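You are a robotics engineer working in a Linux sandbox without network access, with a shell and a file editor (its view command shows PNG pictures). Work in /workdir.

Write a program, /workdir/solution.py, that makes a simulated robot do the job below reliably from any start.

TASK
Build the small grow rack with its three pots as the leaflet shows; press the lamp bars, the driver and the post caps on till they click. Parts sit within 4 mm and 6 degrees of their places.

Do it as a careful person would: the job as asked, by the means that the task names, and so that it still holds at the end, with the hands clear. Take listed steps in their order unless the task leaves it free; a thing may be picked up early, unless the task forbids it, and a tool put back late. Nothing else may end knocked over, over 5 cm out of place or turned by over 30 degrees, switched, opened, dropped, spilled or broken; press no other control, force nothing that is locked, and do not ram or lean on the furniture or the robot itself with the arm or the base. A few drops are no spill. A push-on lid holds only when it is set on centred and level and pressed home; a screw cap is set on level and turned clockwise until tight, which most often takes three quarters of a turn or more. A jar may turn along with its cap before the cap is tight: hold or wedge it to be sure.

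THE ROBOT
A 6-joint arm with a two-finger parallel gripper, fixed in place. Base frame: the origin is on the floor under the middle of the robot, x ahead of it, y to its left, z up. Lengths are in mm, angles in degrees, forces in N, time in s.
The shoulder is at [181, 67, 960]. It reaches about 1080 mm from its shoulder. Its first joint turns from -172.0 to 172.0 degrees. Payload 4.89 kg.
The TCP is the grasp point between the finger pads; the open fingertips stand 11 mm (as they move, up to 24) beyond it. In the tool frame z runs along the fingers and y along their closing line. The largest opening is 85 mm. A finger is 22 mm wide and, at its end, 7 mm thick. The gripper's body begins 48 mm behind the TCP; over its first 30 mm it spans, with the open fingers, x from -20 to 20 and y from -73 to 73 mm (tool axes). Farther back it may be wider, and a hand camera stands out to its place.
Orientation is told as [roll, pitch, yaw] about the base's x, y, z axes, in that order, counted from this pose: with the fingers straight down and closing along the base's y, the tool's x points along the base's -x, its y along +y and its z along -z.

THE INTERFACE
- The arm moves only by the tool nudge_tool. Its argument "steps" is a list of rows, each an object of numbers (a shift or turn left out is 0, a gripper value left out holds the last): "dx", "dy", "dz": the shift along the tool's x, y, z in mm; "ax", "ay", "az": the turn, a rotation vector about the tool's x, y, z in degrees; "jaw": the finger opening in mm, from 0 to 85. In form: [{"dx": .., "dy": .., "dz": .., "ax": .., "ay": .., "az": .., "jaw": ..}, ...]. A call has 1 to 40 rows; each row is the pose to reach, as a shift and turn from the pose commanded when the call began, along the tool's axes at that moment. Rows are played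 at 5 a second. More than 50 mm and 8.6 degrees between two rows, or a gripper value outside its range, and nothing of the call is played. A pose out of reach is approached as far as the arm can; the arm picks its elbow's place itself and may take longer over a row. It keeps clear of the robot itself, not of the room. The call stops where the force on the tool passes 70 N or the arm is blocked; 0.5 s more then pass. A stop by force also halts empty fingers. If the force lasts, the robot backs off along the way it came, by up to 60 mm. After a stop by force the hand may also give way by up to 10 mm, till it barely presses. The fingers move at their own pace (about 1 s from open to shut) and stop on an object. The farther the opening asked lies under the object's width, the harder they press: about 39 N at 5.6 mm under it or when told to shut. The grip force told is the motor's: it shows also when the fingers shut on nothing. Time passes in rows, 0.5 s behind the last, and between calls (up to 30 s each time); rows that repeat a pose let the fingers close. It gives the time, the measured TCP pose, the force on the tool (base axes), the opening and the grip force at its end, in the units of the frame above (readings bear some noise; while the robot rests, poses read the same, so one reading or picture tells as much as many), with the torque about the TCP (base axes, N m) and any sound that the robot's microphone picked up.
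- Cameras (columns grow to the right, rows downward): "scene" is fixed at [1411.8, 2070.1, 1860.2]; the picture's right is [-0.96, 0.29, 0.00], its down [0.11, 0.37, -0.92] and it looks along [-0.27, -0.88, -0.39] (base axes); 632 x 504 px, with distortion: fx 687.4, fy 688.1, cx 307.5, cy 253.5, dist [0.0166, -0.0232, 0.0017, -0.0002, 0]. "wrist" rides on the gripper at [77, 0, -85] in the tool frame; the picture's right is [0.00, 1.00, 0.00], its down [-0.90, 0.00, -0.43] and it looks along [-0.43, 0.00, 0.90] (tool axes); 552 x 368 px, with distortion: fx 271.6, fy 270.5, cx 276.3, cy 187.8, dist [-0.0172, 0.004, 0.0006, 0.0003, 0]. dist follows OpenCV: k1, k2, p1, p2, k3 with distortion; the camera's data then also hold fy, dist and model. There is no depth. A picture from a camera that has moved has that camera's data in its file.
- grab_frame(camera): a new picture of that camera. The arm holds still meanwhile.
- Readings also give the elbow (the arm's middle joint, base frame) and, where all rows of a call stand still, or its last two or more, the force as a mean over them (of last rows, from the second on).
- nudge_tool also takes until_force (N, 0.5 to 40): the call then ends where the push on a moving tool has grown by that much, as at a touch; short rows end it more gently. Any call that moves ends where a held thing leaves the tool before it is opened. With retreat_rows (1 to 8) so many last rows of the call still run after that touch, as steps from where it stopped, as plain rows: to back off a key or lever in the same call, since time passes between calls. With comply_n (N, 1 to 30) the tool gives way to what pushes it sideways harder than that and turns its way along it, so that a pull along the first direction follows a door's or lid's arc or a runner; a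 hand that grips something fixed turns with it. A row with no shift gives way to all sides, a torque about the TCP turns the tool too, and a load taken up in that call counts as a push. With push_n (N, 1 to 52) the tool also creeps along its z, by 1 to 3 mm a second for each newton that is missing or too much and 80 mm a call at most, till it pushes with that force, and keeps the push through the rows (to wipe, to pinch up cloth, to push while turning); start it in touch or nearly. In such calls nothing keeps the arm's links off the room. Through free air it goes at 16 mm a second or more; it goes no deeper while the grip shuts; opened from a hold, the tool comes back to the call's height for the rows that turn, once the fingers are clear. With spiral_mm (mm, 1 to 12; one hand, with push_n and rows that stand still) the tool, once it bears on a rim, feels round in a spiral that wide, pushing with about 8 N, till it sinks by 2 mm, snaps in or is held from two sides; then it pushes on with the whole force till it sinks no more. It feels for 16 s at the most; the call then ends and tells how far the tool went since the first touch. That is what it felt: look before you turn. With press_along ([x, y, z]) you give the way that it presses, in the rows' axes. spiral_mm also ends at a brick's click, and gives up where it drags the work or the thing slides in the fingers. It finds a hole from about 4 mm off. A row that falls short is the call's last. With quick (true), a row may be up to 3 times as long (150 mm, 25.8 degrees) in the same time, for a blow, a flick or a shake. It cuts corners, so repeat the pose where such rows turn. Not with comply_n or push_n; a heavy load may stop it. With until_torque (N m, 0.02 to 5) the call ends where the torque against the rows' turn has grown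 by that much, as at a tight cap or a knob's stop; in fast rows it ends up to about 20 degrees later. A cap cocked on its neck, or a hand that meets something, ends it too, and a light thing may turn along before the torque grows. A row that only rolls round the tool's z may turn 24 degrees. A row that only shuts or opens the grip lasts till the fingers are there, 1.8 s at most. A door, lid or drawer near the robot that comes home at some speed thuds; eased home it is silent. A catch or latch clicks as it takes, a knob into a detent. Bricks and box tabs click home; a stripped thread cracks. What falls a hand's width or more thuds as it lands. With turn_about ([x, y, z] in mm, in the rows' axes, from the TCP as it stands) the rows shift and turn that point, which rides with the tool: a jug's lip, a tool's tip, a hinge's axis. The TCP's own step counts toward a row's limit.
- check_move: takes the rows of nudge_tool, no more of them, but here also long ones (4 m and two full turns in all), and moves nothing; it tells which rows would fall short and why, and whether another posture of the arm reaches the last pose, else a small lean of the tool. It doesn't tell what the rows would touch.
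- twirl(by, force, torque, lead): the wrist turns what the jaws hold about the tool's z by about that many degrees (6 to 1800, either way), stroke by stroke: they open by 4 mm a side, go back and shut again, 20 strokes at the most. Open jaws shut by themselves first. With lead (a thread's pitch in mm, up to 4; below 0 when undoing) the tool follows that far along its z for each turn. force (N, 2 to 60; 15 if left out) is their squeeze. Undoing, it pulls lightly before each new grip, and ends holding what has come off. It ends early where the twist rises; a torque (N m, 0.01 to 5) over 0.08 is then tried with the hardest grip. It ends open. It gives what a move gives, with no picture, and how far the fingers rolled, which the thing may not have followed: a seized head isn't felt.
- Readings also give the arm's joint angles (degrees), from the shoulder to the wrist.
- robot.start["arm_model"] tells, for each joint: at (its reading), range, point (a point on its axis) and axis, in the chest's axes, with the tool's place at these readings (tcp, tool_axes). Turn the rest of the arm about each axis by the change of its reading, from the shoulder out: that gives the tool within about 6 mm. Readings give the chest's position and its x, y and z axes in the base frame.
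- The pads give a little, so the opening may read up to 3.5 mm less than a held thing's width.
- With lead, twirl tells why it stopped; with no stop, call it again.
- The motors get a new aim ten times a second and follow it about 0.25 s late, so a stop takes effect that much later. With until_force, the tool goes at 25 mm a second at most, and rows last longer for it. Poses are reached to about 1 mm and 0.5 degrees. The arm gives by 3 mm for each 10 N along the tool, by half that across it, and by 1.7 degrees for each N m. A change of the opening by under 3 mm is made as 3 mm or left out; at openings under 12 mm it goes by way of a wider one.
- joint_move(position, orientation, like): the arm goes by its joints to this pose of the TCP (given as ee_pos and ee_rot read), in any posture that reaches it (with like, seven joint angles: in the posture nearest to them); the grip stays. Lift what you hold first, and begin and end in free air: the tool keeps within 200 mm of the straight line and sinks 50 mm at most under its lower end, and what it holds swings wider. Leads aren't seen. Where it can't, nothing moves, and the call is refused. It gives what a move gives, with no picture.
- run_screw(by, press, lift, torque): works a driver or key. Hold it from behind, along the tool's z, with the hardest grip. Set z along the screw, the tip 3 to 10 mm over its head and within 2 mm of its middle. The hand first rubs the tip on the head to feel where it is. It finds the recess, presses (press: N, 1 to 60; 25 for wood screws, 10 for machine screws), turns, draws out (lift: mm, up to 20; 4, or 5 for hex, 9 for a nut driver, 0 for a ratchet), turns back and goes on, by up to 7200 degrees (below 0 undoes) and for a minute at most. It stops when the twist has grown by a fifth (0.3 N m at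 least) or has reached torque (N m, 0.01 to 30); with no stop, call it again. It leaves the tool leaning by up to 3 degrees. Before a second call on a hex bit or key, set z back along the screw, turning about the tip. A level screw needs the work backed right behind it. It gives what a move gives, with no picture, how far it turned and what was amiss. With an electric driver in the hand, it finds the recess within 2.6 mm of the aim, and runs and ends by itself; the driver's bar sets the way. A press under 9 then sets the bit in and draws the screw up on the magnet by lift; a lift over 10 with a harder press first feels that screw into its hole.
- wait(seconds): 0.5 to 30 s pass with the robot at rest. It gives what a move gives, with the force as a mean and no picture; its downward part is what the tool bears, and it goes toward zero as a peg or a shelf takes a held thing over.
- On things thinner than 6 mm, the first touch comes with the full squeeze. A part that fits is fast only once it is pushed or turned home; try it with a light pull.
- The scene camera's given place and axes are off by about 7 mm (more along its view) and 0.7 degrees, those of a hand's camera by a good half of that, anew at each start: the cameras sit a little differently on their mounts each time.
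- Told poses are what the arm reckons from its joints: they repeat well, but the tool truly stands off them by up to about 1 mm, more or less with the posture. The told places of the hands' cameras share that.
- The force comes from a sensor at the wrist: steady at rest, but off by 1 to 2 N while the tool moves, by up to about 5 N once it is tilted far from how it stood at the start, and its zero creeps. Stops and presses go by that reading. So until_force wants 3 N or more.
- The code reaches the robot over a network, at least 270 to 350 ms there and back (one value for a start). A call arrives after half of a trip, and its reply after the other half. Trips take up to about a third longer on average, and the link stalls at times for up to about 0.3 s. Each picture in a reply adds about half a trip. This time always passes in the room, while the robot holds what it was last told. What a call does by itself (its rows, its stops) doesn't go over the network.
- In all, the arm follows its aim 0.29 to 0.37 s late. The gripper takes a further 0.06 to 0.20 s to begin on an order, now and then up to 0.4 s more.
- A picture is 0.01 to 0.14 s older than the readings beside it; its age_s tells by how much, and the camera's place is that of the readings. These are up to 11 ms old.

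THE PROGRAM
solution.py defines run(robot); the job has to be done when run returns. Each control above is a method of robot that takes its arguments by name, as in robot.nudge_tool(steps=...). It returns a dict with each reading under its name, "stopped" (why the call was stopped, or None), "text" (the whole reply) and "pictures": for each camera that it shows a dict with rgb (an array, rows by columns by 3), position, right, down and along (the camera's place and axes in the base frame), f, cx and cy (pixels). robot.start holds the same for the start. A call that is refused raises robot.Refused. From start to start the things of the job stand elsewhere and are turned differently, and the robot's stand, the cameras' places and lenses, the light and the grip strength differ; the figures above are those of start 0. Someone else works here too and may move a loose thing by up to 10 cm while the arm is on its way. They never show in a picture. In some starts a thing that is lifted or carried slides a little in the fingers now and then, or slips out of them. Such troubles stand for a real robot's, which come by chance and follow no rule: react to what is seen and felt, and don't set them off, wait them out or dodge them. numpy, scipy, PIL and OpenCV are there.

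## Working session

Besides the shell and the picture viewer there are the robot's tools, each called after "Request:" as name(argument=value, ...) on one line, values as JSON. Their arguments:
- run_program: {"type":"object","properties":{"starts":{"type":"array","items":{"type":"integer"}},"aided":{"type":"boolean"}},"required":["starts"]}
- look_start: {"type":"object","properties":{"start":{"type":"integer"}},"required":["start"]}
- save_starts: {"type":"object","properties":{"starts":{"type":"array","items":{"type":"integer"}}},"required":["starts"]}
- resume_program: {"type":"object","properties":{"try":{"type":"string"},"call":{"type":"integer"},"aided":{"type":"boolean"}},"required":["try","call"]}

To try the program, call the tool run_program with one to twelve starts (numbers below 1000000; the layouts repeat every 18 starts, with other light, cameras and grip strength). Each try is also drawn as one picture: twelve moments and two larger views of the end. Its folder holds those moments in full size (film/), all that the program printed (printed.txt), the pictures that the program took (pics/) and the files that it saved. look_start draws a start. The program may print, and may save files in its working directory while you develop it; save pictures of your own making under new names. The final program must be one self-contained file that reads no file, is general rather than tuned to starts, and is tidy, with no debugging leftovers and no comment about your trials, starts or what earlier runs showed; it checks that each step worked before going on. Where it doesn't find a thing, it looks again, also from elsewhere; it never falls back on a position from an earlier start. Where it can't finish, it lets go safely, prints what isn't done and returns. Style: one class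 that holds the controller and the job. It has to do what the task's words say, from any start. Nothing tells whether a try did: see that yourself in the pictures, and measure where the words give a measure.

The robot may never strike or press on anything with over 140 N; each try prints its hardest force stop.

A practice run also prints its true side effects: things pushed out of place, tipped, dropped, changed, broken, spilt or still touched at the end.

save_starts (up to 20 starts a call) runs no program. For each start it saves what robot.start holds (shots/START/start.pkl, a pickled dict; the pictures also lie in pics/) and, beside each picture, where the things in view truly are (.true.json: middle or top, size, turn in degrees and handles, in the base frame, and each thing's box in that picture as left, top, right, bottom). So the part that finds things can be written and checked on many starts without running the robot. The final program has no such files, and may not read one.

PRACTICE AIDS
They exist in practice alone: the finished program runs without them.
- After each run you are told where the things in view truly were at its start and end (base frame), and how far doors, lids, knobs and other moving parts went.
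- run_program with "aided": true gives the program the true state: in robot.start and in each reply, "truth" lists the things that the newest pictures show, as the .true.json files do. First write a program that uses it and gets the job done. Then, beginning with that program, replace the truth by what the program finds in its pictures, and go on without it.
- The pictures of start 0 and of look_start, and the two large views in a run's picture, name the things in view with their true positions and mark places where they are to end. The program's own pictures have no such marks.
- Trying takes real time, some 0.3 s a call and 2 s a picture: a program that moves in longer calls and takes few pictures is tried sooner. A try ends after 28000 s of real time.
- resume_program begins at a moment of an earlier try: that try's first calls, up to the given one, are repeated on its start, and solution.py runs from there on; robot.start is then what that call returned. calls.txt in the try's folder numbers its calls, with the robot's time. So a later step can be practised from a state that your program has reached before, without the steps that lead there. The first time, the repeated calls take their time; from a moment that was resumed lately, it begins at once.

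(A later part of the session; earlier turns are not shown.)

View /workdir/tmp/a.png

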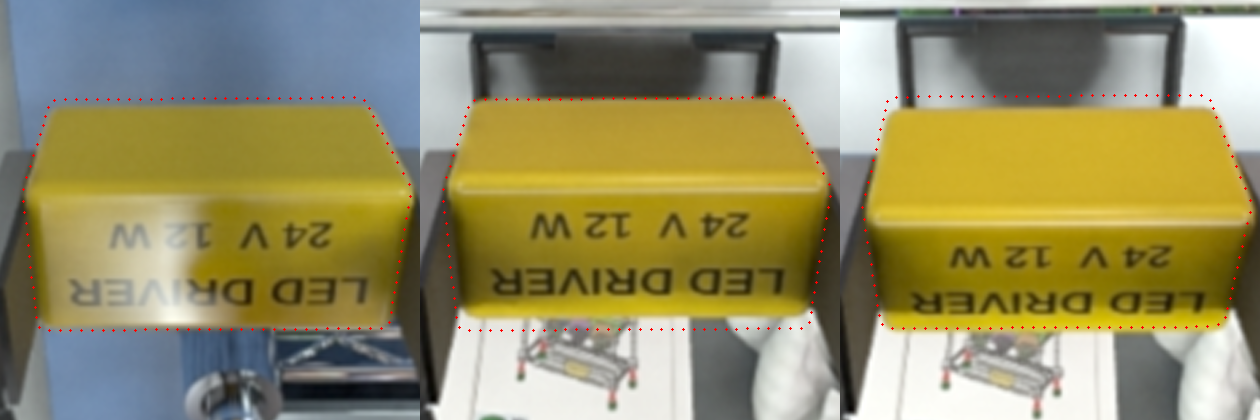

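```bash
cd /workdir && wc -l src/*.py && cat src/a_head.py
```

```text
  396 src/a_head.py
  233 src/b_motion.py
  188 src/c_vision.py
  119 src/d_setup.py
  173 src/e_find.py
  246 src/f_handle.py
  127 src/g_job.py
    3 src/z_run.py
 1485 total
"""Builds the small grow rack: tray, pots, posts, collars, lamp frame, lamp bars, driver and caps.

Poses are 4 x 4 matrices in mm. A part's frame has its origin under its middle, x along its length
and z up. The rack's frame lies on the mat under the base shelf, x to the right as the robot sees it
and y away from the robot.
"""
from types import SimpleNamespace

import cv2
import numpy as np
from scipy.fft import fft2, ifft2
from scipy.ndimage import gaussian_filter, maximum_filter
from scipy.spatial.transform import Rotation

X, Y, Z = np.eye(3)


def shift(x=0.0, y=0.0, z=0.0):
    pose = np.eye(4)
    pose[:3, 3] = x, y, z
    return pose


def turn(axis, degrees=1.0):
    pose = np.eye(4)
    pose[:3, :3] = Rotation.from_rotvec(np.asarray(axis, float) * degrees, degrees=True).as_matrix()
    return pose


def inverse(pose):
    return np.linalg.inv(pose)


def apply(pose, points):
    return np.asarray(points, float) @ pose[:3, :3].T + pose[:3, 3]


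def carry(pose, balls):
    """Moves rows of position and radius."""
    return np.c_[apply(pose, balls[:, :3]), balls[:, 3]]


def rotation_vector(pose):
    return Rotation.from_matrix(pose[:3, :3]).as_rotvec(degrees=True)


def heading(vector):
    return np.degrees(np.arctan2(vector[1], vector[0]))


def angle(a, b):
    return np.degrees(np.arctan2(np.linalg.norm(np.cross(a, b)), np.dot(a, b)))


def ramp(value, low, high):
    return np.clip((value - low) / (high - low), 0, 1)


def box(x0, x1, y0, y1, z0, z1):
    return np.array([(x, y, z) for x in (x0, x1) for y in (y0, y1) for z in (z0, z1)], float)


def rounded(half_x, half_y, radius, z):
    """Points round a level rectangle with rounded corners, anticlockwise."""
    a = np.radians(np.arange(7.5, 360, 15))
    c, s = np.cos(a), np.sin(a)
    return np.c_[radius * c + np.sign(c) * (half_x - radius), radius * s + np.sign(s) * (half_y - radius),
                 np.full(len(a), float(z))]


def lathe(*profile):
    """Points on a round body, from (radius, height) pairs."""
    return np.vstack([rounded(r, r, r, z) for r, z in profile])


def edge(start, end, count, sign=0):
    """Samples of a straight edge as rows of point, direction and sign (1: its left side is the brighter)."""
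    start, end = np.array(start, float), np.array(end, float)
    along = (np.arange(count)[:, None] + 0.5) / count
    direction = (end - start) / np.linalg.norm(end - start)
    return np.c_[start + along * (end - start), np.tile([*direction, sign], (count, 1))]


def circle(x, y, z, radius, sign=0, count=12):
    a = np.linspace(0, 2 * np.pi, count, endpoint=False)
    c, s, one = np.cos(a), np.sin(a), np.ones(count)
    return np.c_[x + radius * c, y + radius * s, z * one, -s, c, 0 * one, sign * one]


def tip_length(opening):
    """How far the fingertips stand beyond the TCP."""
    return 11 + 0.93 * (np.sqrt(57.15 ** 2 - (opening / 2 - 4.9) ** 2) - 43)


def finger_solids(opening):
    """Convex pieces of both fingers in the tool's frame."""
    tip, half = tip_length(opening), opening / 2
    pieces = [box(-11, 11, half, half + 7.5, tip - 38, tip),
              np.vstack([box(-11, 11, half + 7, half + 8, tip - 38, tip - 16),
                         box(-14, 14, half + 2, half + 31, tip - 56, tip - 44)]),
              np.vstack([box(-20, 20, half + 1, half + 15, tip - 50, tip - 40), box(-20, 20, 5, 20, -85, -70)]),
              np.vstack([box(-14, 14, half + 18, half + 31, tip - 56, tip - 44), box(-14, 14, 30, 66, -90, -62)])]
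    return pieces + [piece * [1, -1, 1] for piece in pieces]


def block(x0, x1, y0, y1, z0, z1, radius=0.0, pose=np.eye(4)):
    """An obstacle: a box with rounded upright edges, as (pose of its middle, half sizes, radius)."""
    low, high = np.minimum([x0, y0, z0], [x1, y1, z1]), np.maximum([x0, y0, z0], [x1, y1, z1])
    return pose @ shift(*(low + high) / 2), (high - low) / 2, radius


def disc(radius, z0, z1, x=0.0, y=0.0):
    return block(x - radius, x + radius, y - radius, y + radius, z0, z1, radius)


def skin(blocks):
    """Points all over some blocks, as rows of position and radius."""
    points = []
    for pose, half, radius in blocks:
        grid = np.meshgrid(*(np.linspace(-h, h, int(2 * h / 12) + 2) for h in half))
        grid = np.stack(grid, -1).reshape(-1, 3)
        grid = grid[(abs(grid) > half - 0.01).any(1)]
        corner = np.maximum(abs(grid[:, :2]) - half[:2] + radius, 0)
        beyond = 1 - radius / np.maximum(np.linalg.norm(corner, axis=1, keepdims=True), radius + 1e-6)
        grid[:, :2] -= np.sign(grid[:, :2]) * corner * beyond
        points.append(apply(pose, grid))
    return np.pad(np.vstack(points), ((0, 0), (0, 1)))


def hand_balls(opening):
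    """The fingers, the gripper and its camera as rows of position and radius in the tool's frame."""
    tip, half = tip_length(opening), opening / 2
    side = [(x, half + y, tip - z, 0) for x in (-11, -5.5, 0, 5.5, 11) for y in (0, 7.5) for z in (0, 7, 14, 22)]
    side += [(x, half + y, tip - z, 8) for x in (-6, 6) for y, z in ((7, 33), (14, 42), (23, 51), (8, 50))]
    side += [(0, 22, -70, 20), (0, 46, -72, 20), (0, half / 2 + 32, tip - 68, 16), (80, 12, -98, 22)]
    middle = [(0, 0, -70, 20), (0, 0, -112, 42), (0, 0, -150, 46), (0, 0, -195, 46), (50, 0, -118, 22)]
    return np.vstack([side, np.array(side) * [1, -1, 1, 1], middle])


def oblong(half_x, half_y, z, sign=0, share=1.0, pitch=4):
    """Samples of the middle share of the edges of a level rectangle, anticlockwise."""
    corners = np.array([(half_x, -half_y, z), (half_x, half_y, z), (-half_x, half_y, z), (-half_x, -half_y, z)])
    halves = (np.roll(corners, -1, 0) - corners) / 2
    return np.vstack([edge(a + half * (1 - share), a + half * (1 + share), int(2 * np.linalg.norm(half) / pitch), sign)
                      for a, half in zip(corners, halves)])


def stack(blocks):
    return [np.array(column) for column in zip(*blocks)]


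def grips(width, low, tilts=(0, -8, 8, -16, 16, -24, 24), place=np.eye(4), cost=0.0):
    """Ways to take a part from its top and across y, at some tilts about y, with the pads down to the height low."""
    return [SimpleNamespace(width=width, cost=cost + abs(tilt) / 15,
                            pose=place @ shift(z=low + 11 * abs(np.sin(np.radians(tilt)))) @ turn(Y, tilt) @ DOWN
                            @ shift(z=-tip_length(width))) for tilt in tilts]


def slanting_grips(width, height, bites, slants=(35, 45, 55), place=np.eye(4)):
    """Ways to take a part so that it can be tipped about y, the fingertips a bite beyond a point on its axis."""
    return [SimpleNamespace(width=width, cost=3 + (bites[0] - bite) / 2,
                            pose=place @ shift(z=height) @ turn(Y, sign * slant) @ DOWN
                            @ shift(z=bite - tip_length(width)))
            for bite in bites for slant in slants for sign in (1, -1)]


def attitudes(tilts, span=1, step=1):
    """For each angle that a part may be tipped over by, its orientations as it faces any way."""
    return [[turn(Z, yaw) @ turn(X, tilt) for yaw in range(0, span, step)] for tilt in tilts]


def face(middle, along, across, patterned=False):
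    """A patch on a part that is plain or patterned across; along x across points out of the part."""
    a, b = np.meshgrid(np.linspace(-1, 1, 25), np.linspace(-1, 1, 15))
    normal = np.cross(along, across)
    return SimpleNamespace(points=middle + a[..., None] * along + b[..., None] * across,
                           normal=normal / np.linalg.norm(normal), sign=1 if patterned else -1)


def long_faces(half_x, half_y, height):
    """The four long faces of a box whose top alone is patterned."""
    x, y, z, middle = half_x * X, (half_y - 3.5) * Y, (height / 2 - 3.5) * Z, height / 2 * Z
    return [face(2 * middle, x, y, True), face(0 * middle, x, -y), face(middle - half_y * Y, x, z),
            face(middle + half_y * Y, x, -z)]


def make_shape(colour, solids, blocks, height, edges=(), turns=2, **more):
    """What the program knows of a kind of part.

    solids, edges, faces: what the camera sees of it; veil: what hides some of that; blocks: what the hand must avoid.
    turns: in so many turns about z it looks the same; rolls: turns about x that look nearly the same.
    area, attitudes: how much of its colour a small part shows (mm2) and how it may lie; plan: the edges of a long
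    part as seen from above; sure: the share of its edges that must be seen.
    grips: for building it in; spare_grips: for moving or righting it; rests: tilts to leave it at, the best first.
    slides, swings, play: how it may slip in the fingers.
    """
    points = skin(blocks)
    length = max(points[:, 0].max() - 15, 0)
    usual = dict(lids=(), plan_colour=None, veil=None, area=None, sure=0.5, faces=(), rolls=(), spare_grips=[], rests=(0,), slides=(3, 6, 9),
                 swings=(-12, 12), play=(0.3, 0.3, 0.5, 0.3, 0.5, 0.3))
    return SimpleNamespace(
        colour=colour, solids=solids, blocks=blocks, skin=points, hull=points[:, :3], height=height,
        middle=np.array([0, 0, height / 2]), core=np.linspace((-length, 0, height / 2), (length, 0, height / 2), 9),
        edges=list(edges), turns=[turn(Z, 360 * k / turns) for k in range(turns)],
        **{**usual, **more})


def tray_shape():
    walls = [block(-112.5, 112.5, s * 40, s * 42.5, 0, 20) for s in (-1, 1)]
    walls += [block(s * 110, s * 112.5, -42.5, 42.5, 0, 20) for s in (-1, 1)]
    return make_shape("lime", [np.vstack([rounded(110.6, 40.3, 5, 0), rounded(112.5, 42.5, 5, 20)])],
                      walls + [block(-111, 111, -41, 41, 0, 4)], 20, plan=oblong(113, 43, 14), plan_colour="lime", sure=0.45,
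                      grips=grips(2.5, 6, place=shift(y=-41)) + grips(2.5, 6, place=shift(y=41)),
                      swings=(-6, 6), play=(0.5, 0.5, 2, 3, 2, 0.5))


def pot_shape(colour):
    return make_shape(colour, [np.vstack([rounded(21, 21, 4, 0), rounded(26, 26, 4, 42)])],
                      [block(-22, 22, -22, 22, 0, 20, 4), block(-26, 26, -26, 26, 20, 66, 4)], 42,
                      [oblong(24.4, 24.4, 42, -1, 0.85, 2)], turns=4, veil=stack([block(-21, 21, -21, 21, 48, 68)]),
                      area=(150, 9000), attitudes=attitudes([0], 90, 10), sure=0.2, grips=grips(52, 22),
                      slides=(4, 8, 12, 16))


def post_shape():
    return make_shape(None, [lathe((6, 0), (6, 174)), lathe((9, 133), (9, 136))], [disc(6, 0, 174), disc(9, 133, 137)],
                      174, [circle(0, 0, 174, 5.8, count=30), circle(0, 0, 136, 9, count=40)], turns=24, sure=0.3,
                      grips=grips(12, 141), slides=range(3, 31, 3), swings=(), play=(0.1, 0.1, 1, 0.05, 0.05, 0.05))


def collar_shape():
    return make_shape("black", [lathe((13.5, 0), (13.5, 3.5)), lathe((11.5, 3.5), (9.2, 20.7))],
                      [disc(13.5, 0, 3.5), disc(10.8, 3.5, 21)], 21, turns=24, area=(250, 1500),
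                      attitudes=attitudes([0, 180]) + attitudes([101.7], 360, 30), grips=grips(22, 5.5),
                      spare_grips=slanting_grips(21, 13, (1, -1)) + slanting_grips(27, 2, (6, 4), (125, 135, 145)),
                      rests=(0, 101.7))


def frame_shape():
    solids, edges = [], []
    blocks = [block(-96, 96, -18.5, 18.5, 16, 19)]
    for s in (-1, 1):
        solids.append(box(30.8, 33.3, -18.3, 18.3, 19, 25) * [s, 1, 1])
        edges.append(edge((s * 114, -18, 19), (s * 114, 18, 19), 6))
        blocks += [block(s * 96, s * 114, -60, 60, 16, 25), block(s * 15, s * 33, -18.5, 18.5, 19, 25),
                   block(-135, 135, s * 60.3, s * 63.7, 2, 18), block(s * 133.3, s * 136.7, -62, 62, 2, 18)]
        for k in (-1, 1):
            solids += [wall * [s, k, 1] for wall in (
                box(15.2, 33.3, 15.8, 18.3, 19, 25), box(110.7, 113.2, 22.7, 49.3, 19, 25),
                box(97.2, 113.2, 46.8, 49.3, 19, 25), box(97.2, 113.2, 22.7, 25.2, 19, 25))]
            edges += [edge((s * 36, k * 18.5, 19), (s * 92, k * 18.5, 19), 12),
                      edge((s * 96, k * 22, 19), (s * 96, k * 56, 19), 6),
                      edge((s * 98, k * 60, 19), (s * 112, k * 60, 19), 3),
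                      circle(s * 135, k * 62, 19, 13.8), circle(s * 135, k * 62, 19, 10.1)]
            blocks.append(disc(15, 0, 19, s * 135, k * 62))
    rails = [edge((-115, y, 19), (115, y, 19), 12) for y in (-62, 62)]
    return make_shape("black", solids, blocks, 25, edges, plan=np.vstack(edges + rails), sure=0.4,
                      grips=grips(37, 3), spare_grips=grips(66.6, 19.3, range(-32, 33, 8), turn(Z, 90), 2),
                      swings=(-14, -6, 6, 14), play=(0.5, 0.3, 1, 0.5, 2, 0.3))


def bar_shape():
    sides = [shift(z=8) @ turn(X, roll) for roll in (90, -90)]
    lids = [(Z, oblong(109.8, 9.8, 15.2, 1))]
    for side in sides:
        rim = oblong(109.8, 7.8, 10, 1)
        lids.append((side[:3, 2], np.c_[apply(side, rim[:, :3]), rim[:, 3:6] @ side[:3, :3].T, rim[:, 6]]))
    return make_shape("pale", [np.vstack([rounded(110, 9.9, 1.5, 0), rounded(110, 9.9, 1.5, 16)])],
                      [block(-110, 110, -10, 10, 0, 16)], 16, lids=lids, plan=oblong(110, 10.5, 16), plan_colour="white",
                      faces=long_faces(85, 10, 16), rolls=(90, 180, 270),
                      grips=grips(20, 3) + grips(20, 7.5, cost=1),
                      spare_grips=grips(16, 2.5, place=sides[0]) + grips(16, 2.5, place=sides[1]), rests=(0, 40, -40),
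                      swings=(-6, 6), play=(0.3, 0.3, 1, 0.5, 1, 0.3))


def driver_shape():
    body = np.vstack([rounded(29.7, 15, 2, 0), rounded(29.7, 15, 2, 27), rounded(28.7, 14, 2, 28)])
    return make_shape("yellow", [body], [block(-30, 30, -15, 15, 0, 28)], 28, area=(700, 6000),
                      attitudes=attitudes([0], 180, 10), faces=long_faces(24, 15, 28), rolls=(90, 180, 270),
                      grips=grips(60, 8, place=turn(Z, 90)) + grips(30, 9) + grips(30, 17.5, cost=2),
                      spare_grips=slanting_grips(60, 14, (4, 1), (35, 45, 55, 125, 135, 145), turn(Z, 90)),
                      rests=(0, 90, -90), slides=(4, 8, 12, 16))


def cap_shape():
    return make_shape("green", [lathe((9.8, 0), (9.8, 15.8), (8.3, 17.3))], [disc(10, 0, 17)], 17, turns=24,
                      area=(120, 1100), attitudes=attitudes([0]) + attitudes([90], 180, 20),
                      faces=[face(0 * Z, 2 * X, -7.8 * Y, True), face(17.3 * Z, 2 * X, 6 * Y)], rolls=(180,),
                      grips=grips(19.6, 3), spare_grips=slanting_grips(19.6, 8.6, (1, -0.5, -2), (35, 45, 55, 125, 135, 145)),
                      rests=(0, 90))


def base_shape():
    corners = np.array([(122.4, -59, 24), (122.4, 59, 24), (-122.4, 59, 24), (-122.4, -59, 24)])
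    edges = [edge(0.9 * a + 0.1 * b, 0.1 * a + 0.9 * b, 20, 1) for a, b in zip(corners, np.roll(corners, -1, 0))]
    blocks = [block(-137, 137, -64, 64, 0, 24)]
    for x, y in SOCKETS:
        edges += [circle(x, y, 32.3, 11.8), circle(x, y, 30.2, 6.4, -1)]
        blocks.append(disc(12.5, 0, 32.5, x, y))
    return make_shape("white", [], blocks, 24, edges)


DOWN = turn(Y, 180)
SOCKETS = ((135, 62), (135, -62), (-135, 62), (-135, -62))
HOLDER = ((-215, -130), (-215, -65), (-215, 0), (-215, 65))
MAT = (-437, 445, -223, 107)
BENCH = (-760, 720, -262, 440)
PLAN = (-760, 720, -310, 330)
BENCH_LEVEL = -8
HOVER = 60
PROBES = ((0, 0), (0, 0), (1.5, 0), (-1.5, 0), (0, 1.5), (0, -1.5))
ATTEMPTS = 7
USUAL_MAT_HEIGHT = 748
MAT_COLOUR = np.array([95, 122, 160])

# Soft limits (none, full, full, none) of hue, saturation and value, once the mat has MAT_COLOUR.
COLOURS = {
    "lime": ((88, 93, 108, 116), (0.55, 0.75, 2, 3), (30, 50, 999, 1000)),
    "green": ((108, 116, 148, 165), (0.25, 0.38, 0.8, 0.9), (25, 45, 999, 1000)),
    "yellow": ((36, 41, 59, 66), (0.4, 0.58, 2, 3), (60, 90, 999, 1000)),
    "orange": ((-15, -3, 34, 40), (0.15, 0.35, 2, 3), (45, 70, 999, 1000)),
    "purple": ((255, 268, 296, 310), (0.3, 0.42, 2, 3), (25, 40, 999, 1000)),
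    "blue": ((216, 220, 240, 250), (0.55, 0.68, 2, 3), (25, 40, 999, 1000)),
    "black": (None, (-2, -1, 0.55, 0.75), (-2, -1, 55, 135)),
    "white": (None, (-2, -1, 0.12, 0.25), (135, 215, 999, 1000)),
    "pale": (None, (-2, -1, 0.2, 0.32), (70, 110, 999, 1000)),
    "mat": ((195, 205, 222, 232), (0.15, 0.25, 0.55, 0.65), (45, 70, 999, 1000)),
}

SHAPES = {"base": base_shape(), "tray": tray_shape(), "kale pot": pot_shape("orange"),
          "shiso pot": pot_shape("purple"), "radish pot": pot_shape("blue"), "post": post_shape(),
          "collar": collar_shape(), "frame": frame_shape(), "bar": bar_shape(), "driver": driver_shape(),
          "cap": cap_shape()}
PARTS = {"frame": 1, "tray": 1, "kale pot": 1, "shiso pot": 1, "radish pot": 1, "bar": 2, "driver": 1, "collar": 4,
         "cap": 4, "post": 4}

# Where to look (x, y, heading of the look) for parts that the first survey has missed.
FURTHER_LOOKS = (((330, -80, 170), (130, 110, 160), (-130, 110, 160), (-330, -80, 10)),
                 ((-170, 90, 20), (0, -200, 0), (170, 90, 20), (520, -60, 20), (-520, -60, 160)))

# What stands fast round the rack: bench, mat, post holder, the two rests of the lamp bars, wall shelf.
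STATION = ([block(*BENCH, -50, BENCH_LEVEL), block(*MAT, -20, 0), block(-230, -200, -152, 87, 0, 25)]
           + [block(x - 3.5, x + 3.5, -201, -117, 0, 7) for x in (-58, 58)]
           + [block(-900, 900, 30, 500, 610, 700)])
FINISHED_RACK = [block(-150, 150, -77, 77, 0, 200)]
# Where parts may stand as long as they haven't been seen.
UNCHARTED = [block(*BENCH[:2], BENCH[2], -80, 0, 75), block(170, 720, -80, 130, 0, 75), block(-760, -170, -80, 130, 0, 75),
             block(-230, -200, -145, 80, 0, 185)]


def step(name, carrier, place, entry, clicks=False):
    """A step of the leaflet: a kind of part, the step whose part carries it, and its place on that part.

    entry is the height over its place at which the part may meet a rim.
    """
    return SimpleNamespace(name=name, carrier=carrier, place=place, entry=entry, clicks=clicks)


LEAFLET = {
    "tray": step("tray", "base", shift(z=24), 6),
    **{name: step(name, "tray", shift(x, 0, 4), 20) for name, x in (("kale pot", -74), ("shiso pot", 0), ("radish pot", 74))},
    **{f"post {k + 1}": step("post", "base", shift(x, y, 6), 27) for k, (x, y) in enumerate(SOCKETS)},
    **{f"collar {k + 1}": step("collar", f"post {k + 1}", shift(z=137), 38) for k in range(4)},
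    "frame": step("frame", "base", shift(z=145.5), 35),
    **{f"bar {k + 1}": step("bar", "frame", shift(0, y, 19), 6, True) for k, y in enumerate((36, -36))},
    "driver": step("driver", "frame", shift(z=19), 6, True),
    **{f"cap {k + 1}": step("cap", "frame", shift(x, y, 21), 14, True) for k, (x, y) in enumerate(SOCKETS)},
}


class RackBuilder:
    """The controller and the job."""

    Failed = type("Failed", (Exception,), {})

    def __init__(self, robot):
        self.robot = robot
        self.reading = robot.start
        self.world = np.eye(4)
        self.commanded = self.tool
        self.jaw = 85.0
        self.clicked = False
        self.doubt = 1.0
        self.parts = []
        self.base = self.add_part("base", np.eye(4), built_in=True)
        self.done = {"base": self.base}
        self.uncharted = UNCHARTED
        self.background = [block(*BENCH[:2], 130, 440, 0, 250)]
        self.held = None
        self.gain = np.ones(3)
        self.mount_error = np.eye(4)
        self.finger_margin = 25
        picture = robot.start["pictures"]["wrist"]
        self.mount = inverse(self.tool) @ self.camera_pose(picture)
        self.links = self.measure_arm(robot.start["arm_model"], robot.start["chest position"])
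```

```bash
cd /workdir && cat src/b_motion.py && cat dev/build.sh dev/lg.sh dev/ed.py
```

```text
    # ---------------------------------------------------------------- the arm

    @property
    def tool(self):
        """The measured pose of the TCP."""
        pose = shift(*self.reading["ee_pos"])
        pose[:3, :3] = Rotation.from_euler("xyz", self.reading["ee_rot"], degrees=True).as_matrix()
        return self.world @ pose @ DOWN

    @property
    def aim(self):
        """The commanded pose of the TCP, from which rows count."""
        return self.world @ self.commanded

    @property
    def force(self):
        return self.world[:3, :3] @ self.reading["wrist_force"]

    @staticmethod
    def measure_arm(model, chest):
        """The arm's axis and link lengths."""
        point, axis = np.array(model["point"]), np.array(model["axis"])
        flat = point - np.outer(point @ axis[1], axis[1])
        wrist = point[6] + axis[6] * ((point[5] - point[6]) @ axis[6])
        side = (wrist - point[0]) @ axis[1]
        return SimpleNamespace(
            foot=point[0] + chest, upper=np.linalg.norm(flat[3] - flat[1]), fore=np.linalg.norm(flat[4] - flat[3]),
            side=side, link=abs((wrist - point[4]) @ axis[5]), hand=np.linalg.norm(wrist - model["tcp"]))

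    def posture(self, pose):
        """The arm's links for a pose of the TCP, as rows of position and radius; None if it is out of reach."""
        arm, pose = self.links, inverse(self.world) @ pose
        wrist = pose[:3, 3] - arm.hand * pose[:3, 2] - arm.foot
        spread = np.hypot(*wrist[:2])
        if spread < 230 or pose[2, 2] > -0.35:
            return None
        pan = np.arctan2(wrist[1], wrist[0]) - np.arcsin(arm.side / spread)
        out, across = np.array([np.cos(pan), np.sin(pan), 0]), np.array([-np.sin(pan), np.cos(pan), 0])
        link = np.cross(pose[:3, 2], across)
        link /= np.linalg.norm(link)
        corner = wrist - arm.link * link
        end = corner - arm.side * across
        span = np.linalg.norm(end)
        roll = np.degrees(np.arctan2(-link @ pose[:3, 1], -link @ pose[:3, 0]))
        if not 200 < span < arm.upper + arm.fore - 10 or abs(roll) > 169:
            return None
        lift = (np.arctan2(end[2], end @ out)
                + np.arccos((span ** 2 + arm.upper ** 2 - arm.fore ** 2) / (2 * span * arm.upper)))
        elbow = arm.upper * (np.cos(lift) * out + np.sin(lift) * Z)
        joints = [wrist, (wrist + corner) / 2, corner, (corner + end) / 2, *np.linspace(end, elbow, 7)]
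        return np.c_[apply(self.world, np.array(joints) + arm.foot), np.full(len(joints), 58.0)]

    def lean_and_twist(self, pose):
        """An orientation as a lean from straight down and a twist, counted the way that the wrist can go."""
        axis = np.cross(-Z, pose[:3, 2])
        lean = axis / (np.linalg.norm(axis) + 1e-9) * angle(-Z, pose[:3, 2])
        twist = heading((turn(-lean) @ pose @ DOWN)[:3, 0])
        wrist = pose[:3, 3] - self.links.hand * pose[:3, 2] - apply(self.world, self.links.foot)
        middle = heading(wrist) - np.degrees(np.arcsin(min(1.0, self.links.side / np.hypot(*wrist[:2]))))
        return np.array([*lean, middle + (twist - middle + 180) % 360 - 180])

    def between(self, start, end, step, degrees=7.5):
        """Poses along a straight move, without its start."""
        a, b = self.lean_and_twist(start), self.lean_and_twist(end)
        turning = np.linalg.norm(b[:3] - a[:3]) + abs(b[3] - a[3])
        count = int(max(np.linalg.norm(end[:3, 3] - start[:3, 3]) / step, turning / degrees)) + 1
        poses = []
        for k in np.arange(1, count + 1) / count:
            mixed = a + k * (b - a)
            poses.append(shift(*(start + k * (end - start))[:3, 3]) @ turn(mixed[:3]) @ turn(Z, mixed[3]) @ DOWN)
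        return poses

    def play(self, poses, **options):
        """Sends poses as rows. Tells whether all of them were played."""
        while poses:
            origin = self.aim
            steps = [inverse(origin) @ pose for pose in poses[:40]]
            rows = [dict(zip(("dx", "dy", "dz", "ax", "ay", "az", "jaw"),
                             map(float, (*step[:3, 3], *rotation_vector(step), self.jaw)))) for step in steps]
            self.note(self.robot.nudge_tool(steps=rows, **options))
            self.commanded = inverse(self.world) @ poses[len(rows) - 1]
            if self.reading["stopped"]:
                on_line = "row's line" in self.reading["stopped"]
                self.commanded = inverse(self.world) @ (self.nearest_on([origin, *poses[:40]], self.tool)
                                                        if on_line else self.tool)
                self.doubt = 3.0
                return False
            poses = poses[40:]
        return True

    @staticmethod
    def nearest_on(path, pose):
        """The pose on a path that lies nearest to a pose."""
        poses = np.concatenate([np.linspace(a, b, 21) for a, b in zip(path, path[1:])])
        best = poses[np.argmin(np.linalg.norm((poses - pose)[:, :3] * [50, 50, 50, 1], axis=(1, 2)))].copy()
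        best[:3, :3] = Rotation.from_matrix(best[:3, :3]).as_matrix()
        return best

    def note(self, reading):
        self.reading = reading
        self.clicked |= any(line.startswith("heard") and ("snap" in line or "click" in line)
                            for line in reading["text"].splitlines())

    def move(self, *stops, step=45.0):
        """Goes through free air by straight lines, pausing at each corner."""
        poses, start = [], self.aim
        for stop in stops:
            poses += self.between(start, stop, step) + [stop]
            start = stop
        if not self.play(poses):
            raise self.Failed(self.reading["stopped"].split(";")[0])
        if np.linalg.norm(self.tool[:3, 3] - self.aim[:3, 3]) > 8:
            self.commanded, self.doubt = inverse(self.world) @ self.tool, 10.0
            raise self.Failed("the arm fell short of a pose")
        self.track_aim()

    def track_aim(self):
        """The commanded pose isn't told, so its estimate is drawn toward where the free tool comes to rest."""
        share, error = self.doubt / (self.doubt + 1), inverse(self.aim) @ self.tool
        self.commanded = self.commanded @ shift(*error[:3, 3] * share) @ turn(rotation_vector(error), share)
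        self.doubt = share + 0.05

    def feel(self, way, limit, step=2.0):
        """Shifts the tool slowly until it is pushed back with limit N. Tells whether it met something."""
        start = self.aim
        if self.play(self.between(start, shift(*way) @ start, step), until_force=limit):
            return False
        if "as much as was asked" not in self.reading["stopped"]:
            raise self.Failed(self.reading["stopped"].split(";")[0])
        return True

    def set_jaw(self, opening):
        self.jaw = float(np.clip(opening, 0, 85))
        self.play([self.aim] * 2)

    # ---------------------------------------------------------------- keeping clear

    def obstacles(self, without=(), extra=None):
        """The blocks of the station, of the parts and (unless extra is given) of uncharted space, stacked."""
        blocks = STATION + self.background + (self.uncharted if extra is None else extra)
        for part in self.parts:
            if part is not self.held and not any(part is other for other in without):
                blocks += [(part.pose @ pose, half, radius) for pose, half, radius in part.shape.blocks]
        return stack(blocks)

    @staticmethod
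    def gaps(balls, obstacles):
        """How far each ball (a row of position and radius) is from the obstacles, up to 30 mm."""
        poses, halves, radii = obstacles
        middle = balls[:, :3].mean(0)
        size = (np.linalg.norm(balls[:, :3] - middle, axis=1) + balls[:, 3]).max()
        gaps = abs(np.einsum("mi,mij->mj", middle - poses[:, :3, 3], poses[:, :3, :3])) - halves
        near = np.linalg.norm(np.maximum(gaps, 0), axis=1) < size + 30
        if not near.any():
            return np.full(len(balls), 30.0)
        poses, halves, radii = poses[near], halves[near], radii[near, None]
        q = abs((balls[:, :3] - poses[:, None, :3, 3]) @ poses[:, :3, :3]) - halves[:, None]
        x, y, z = q[..., 0] + radii, q[..., 1] + radii, q[..., 2]
        flat = np.hypot(np.maximum(x, 0), np.maximum(y, 0)) + np.minimum(np.maximum(x, y), 0) - radii
        gaps = np.hypot(np.maximum(flat, 0), np.maximum(z, 0)) + np.minimum(np.maximum(flat, z), 0)
        return np.minimum(30.0, gaps.min(0) - balls[:, 3])

    def clearance(self, balls, obstacles):
        return self.gaps(balls, obstacles).min()

    @staticmethod
    def hidden(points, eye, obstacles):
        """For each point, whether an obstacle stands between it and the eye."""
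        poses, halves, radii = obstacles
        halves = (halves - np.c_[radii, radii, 0 * radii] * 0.12)[:, None]
        starts = (points - poses[:, None, :3, 3]) @ poses[:, :3, :3]
        ways = (eye - points) @ poses[:, :3, :3] + 1e-9
        a, b = (-halves - starts) / ways, (halves - starts) / ways
        skip = 3 / np.linalg.norm(eye - points, axis=1)
        return (np.maximum(np.minimum(a, b).max(2), skip) < np.minimum(np.maximum(a, b).min(2), 1)).any(0)

    def room(self, pose, balls, obstacles):
        """The clearance of the arm and of balls that ride with the tool; far below 0 if out of reach."""
        arm = self.posture(pose)
        if arm is None:
            return -999.0
        return min(self.clearance(carry(pose, balls), obstacles),
                   self.clearance(arm, obstacles))

    def travel(self, goal):
        """Goes to a pose over or round whatever is in the way, with what the hand holds."""
        start, obstacles = self.aim, self.obstacles()
        balls = hand_balls(self.reading["width"])
        if self.held:
            balls = np.vstack([balls, carry(self.held.grip, self.held.shape.skin)])
        tallest = max([0] + [part.shape.hull[:, 2].max() for part in self.parts
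                             if not (part.built_in or part is self.held or part.name == "post")])
        lowest = tallest + 10 + max(np.max(balls[:, 3] - balls[:, :3] @ end[2, :3]) for end in (start, goal))
        lower_end = min(start[2, 3], goal[2, 3])
        routes = [[goal]] if lower_end > lowest or np.linalg.norm((goal - start)[:2, 3]) < 30 else []
        for height in np.arange(max(lowest, lower_end), 400, 25):
            ups = [shift(z=max(0.0, height - end[2, 3])) @ end for end in (start, goal)]
            routes.append([*ups, goal])
            for y in (-130, -220):
                fronts = [shift(y=min(0.0, y - up[1, 3])) @ up for up in ups]
                routes += [[ups[0], *fronts, ups[1], goal], [ups[0], fronts[0], ups[1], goal],
                           [ups[0], fronts[1], ups[1], goal]]
                for back in (-70, 70):
                    asides = [shift(x=back) @ pose for pose in (fronts[1], ups[1])]
                    routes.append([ups[0], fronts[0], *asides, ups[1], goal])

        def length(route):
            points = np.array([pose[:3, 3] for pose in (start, *route)])
            return np.linalg.norm(np.diff(points, axis=0), axis=1).sum() + 20 * len(route)

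        ends = [(end[:3, 3], self.room(end, balls, obstacles)) for end in (start, goal)]

        def lack(route, bearable):
            """By how much a route comes too near to things; near its ends it may be as near as they are."""
            worst = 0.0
            for a, b in zip((start, *route), route):
                for pose in self.between(a, b, 15, 6):
                    wanted = min(20.0, *(room - 1 + 0.15 * np.linalg.norm(pose[:3, 3] - at) for at, room in ends))
                    worst = max(worst, 1 - self.room(pose, balls, obstacles) / wanted if wanted > 1 else
                                wanted - self.room(pose, balls, obstacles))
                    if worst >= bearable:
                        return worst
            return worst

        best, least = None, 0.5
        for route in sorted(routes, key=length) if ends[1][1] > 0 else ():
            if least > 0 and (worst := lack(route, least)) < least:
                best, least = route, worst
        if best is None:
            raise self.Failed("no free way for the arm")
        stops = [b for a, b in zip((start, *best), best) if not np.allclose(a, b, atol=0.01)]
        self.move(*stops, step=30 if self.held else 45)

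#!/bin/bash
# dev/build.sh [final|jobfile]
cd /workdir
if [ "$1" = final ]; then cat src/[a-z]_*.py | grep -v '^ *dbg(' > solution.py
else cat src/[a-z]_*.py dev/tail.py ${1:-dev/job.py} > solution.py; fi
python3 -c "import solution"
#!/bin/bash
# dev/lg.sh RUN [pattern]
grep -E "^(${2:-=====|GRIP|DOWN|SPIRAL|PRESS|CHECK|TROUBLE|TOP|BASE})|sound" /workdir/runs/$1*/log.txt | cut -c1-${3:-150}
import os
os.chdir('/workdir/src')
def sub(f,old,new):
    s=open(f).read(); assert old in s,(f,old); open(f,'w').write(s.replace(old,new))
def between(f,a,b,new):
    s=open(f).read(); i=s.index(a); j=s.index(b,i+1) if b else len(s); open(f,'w').write(s[:i]+new+s[j:])
```

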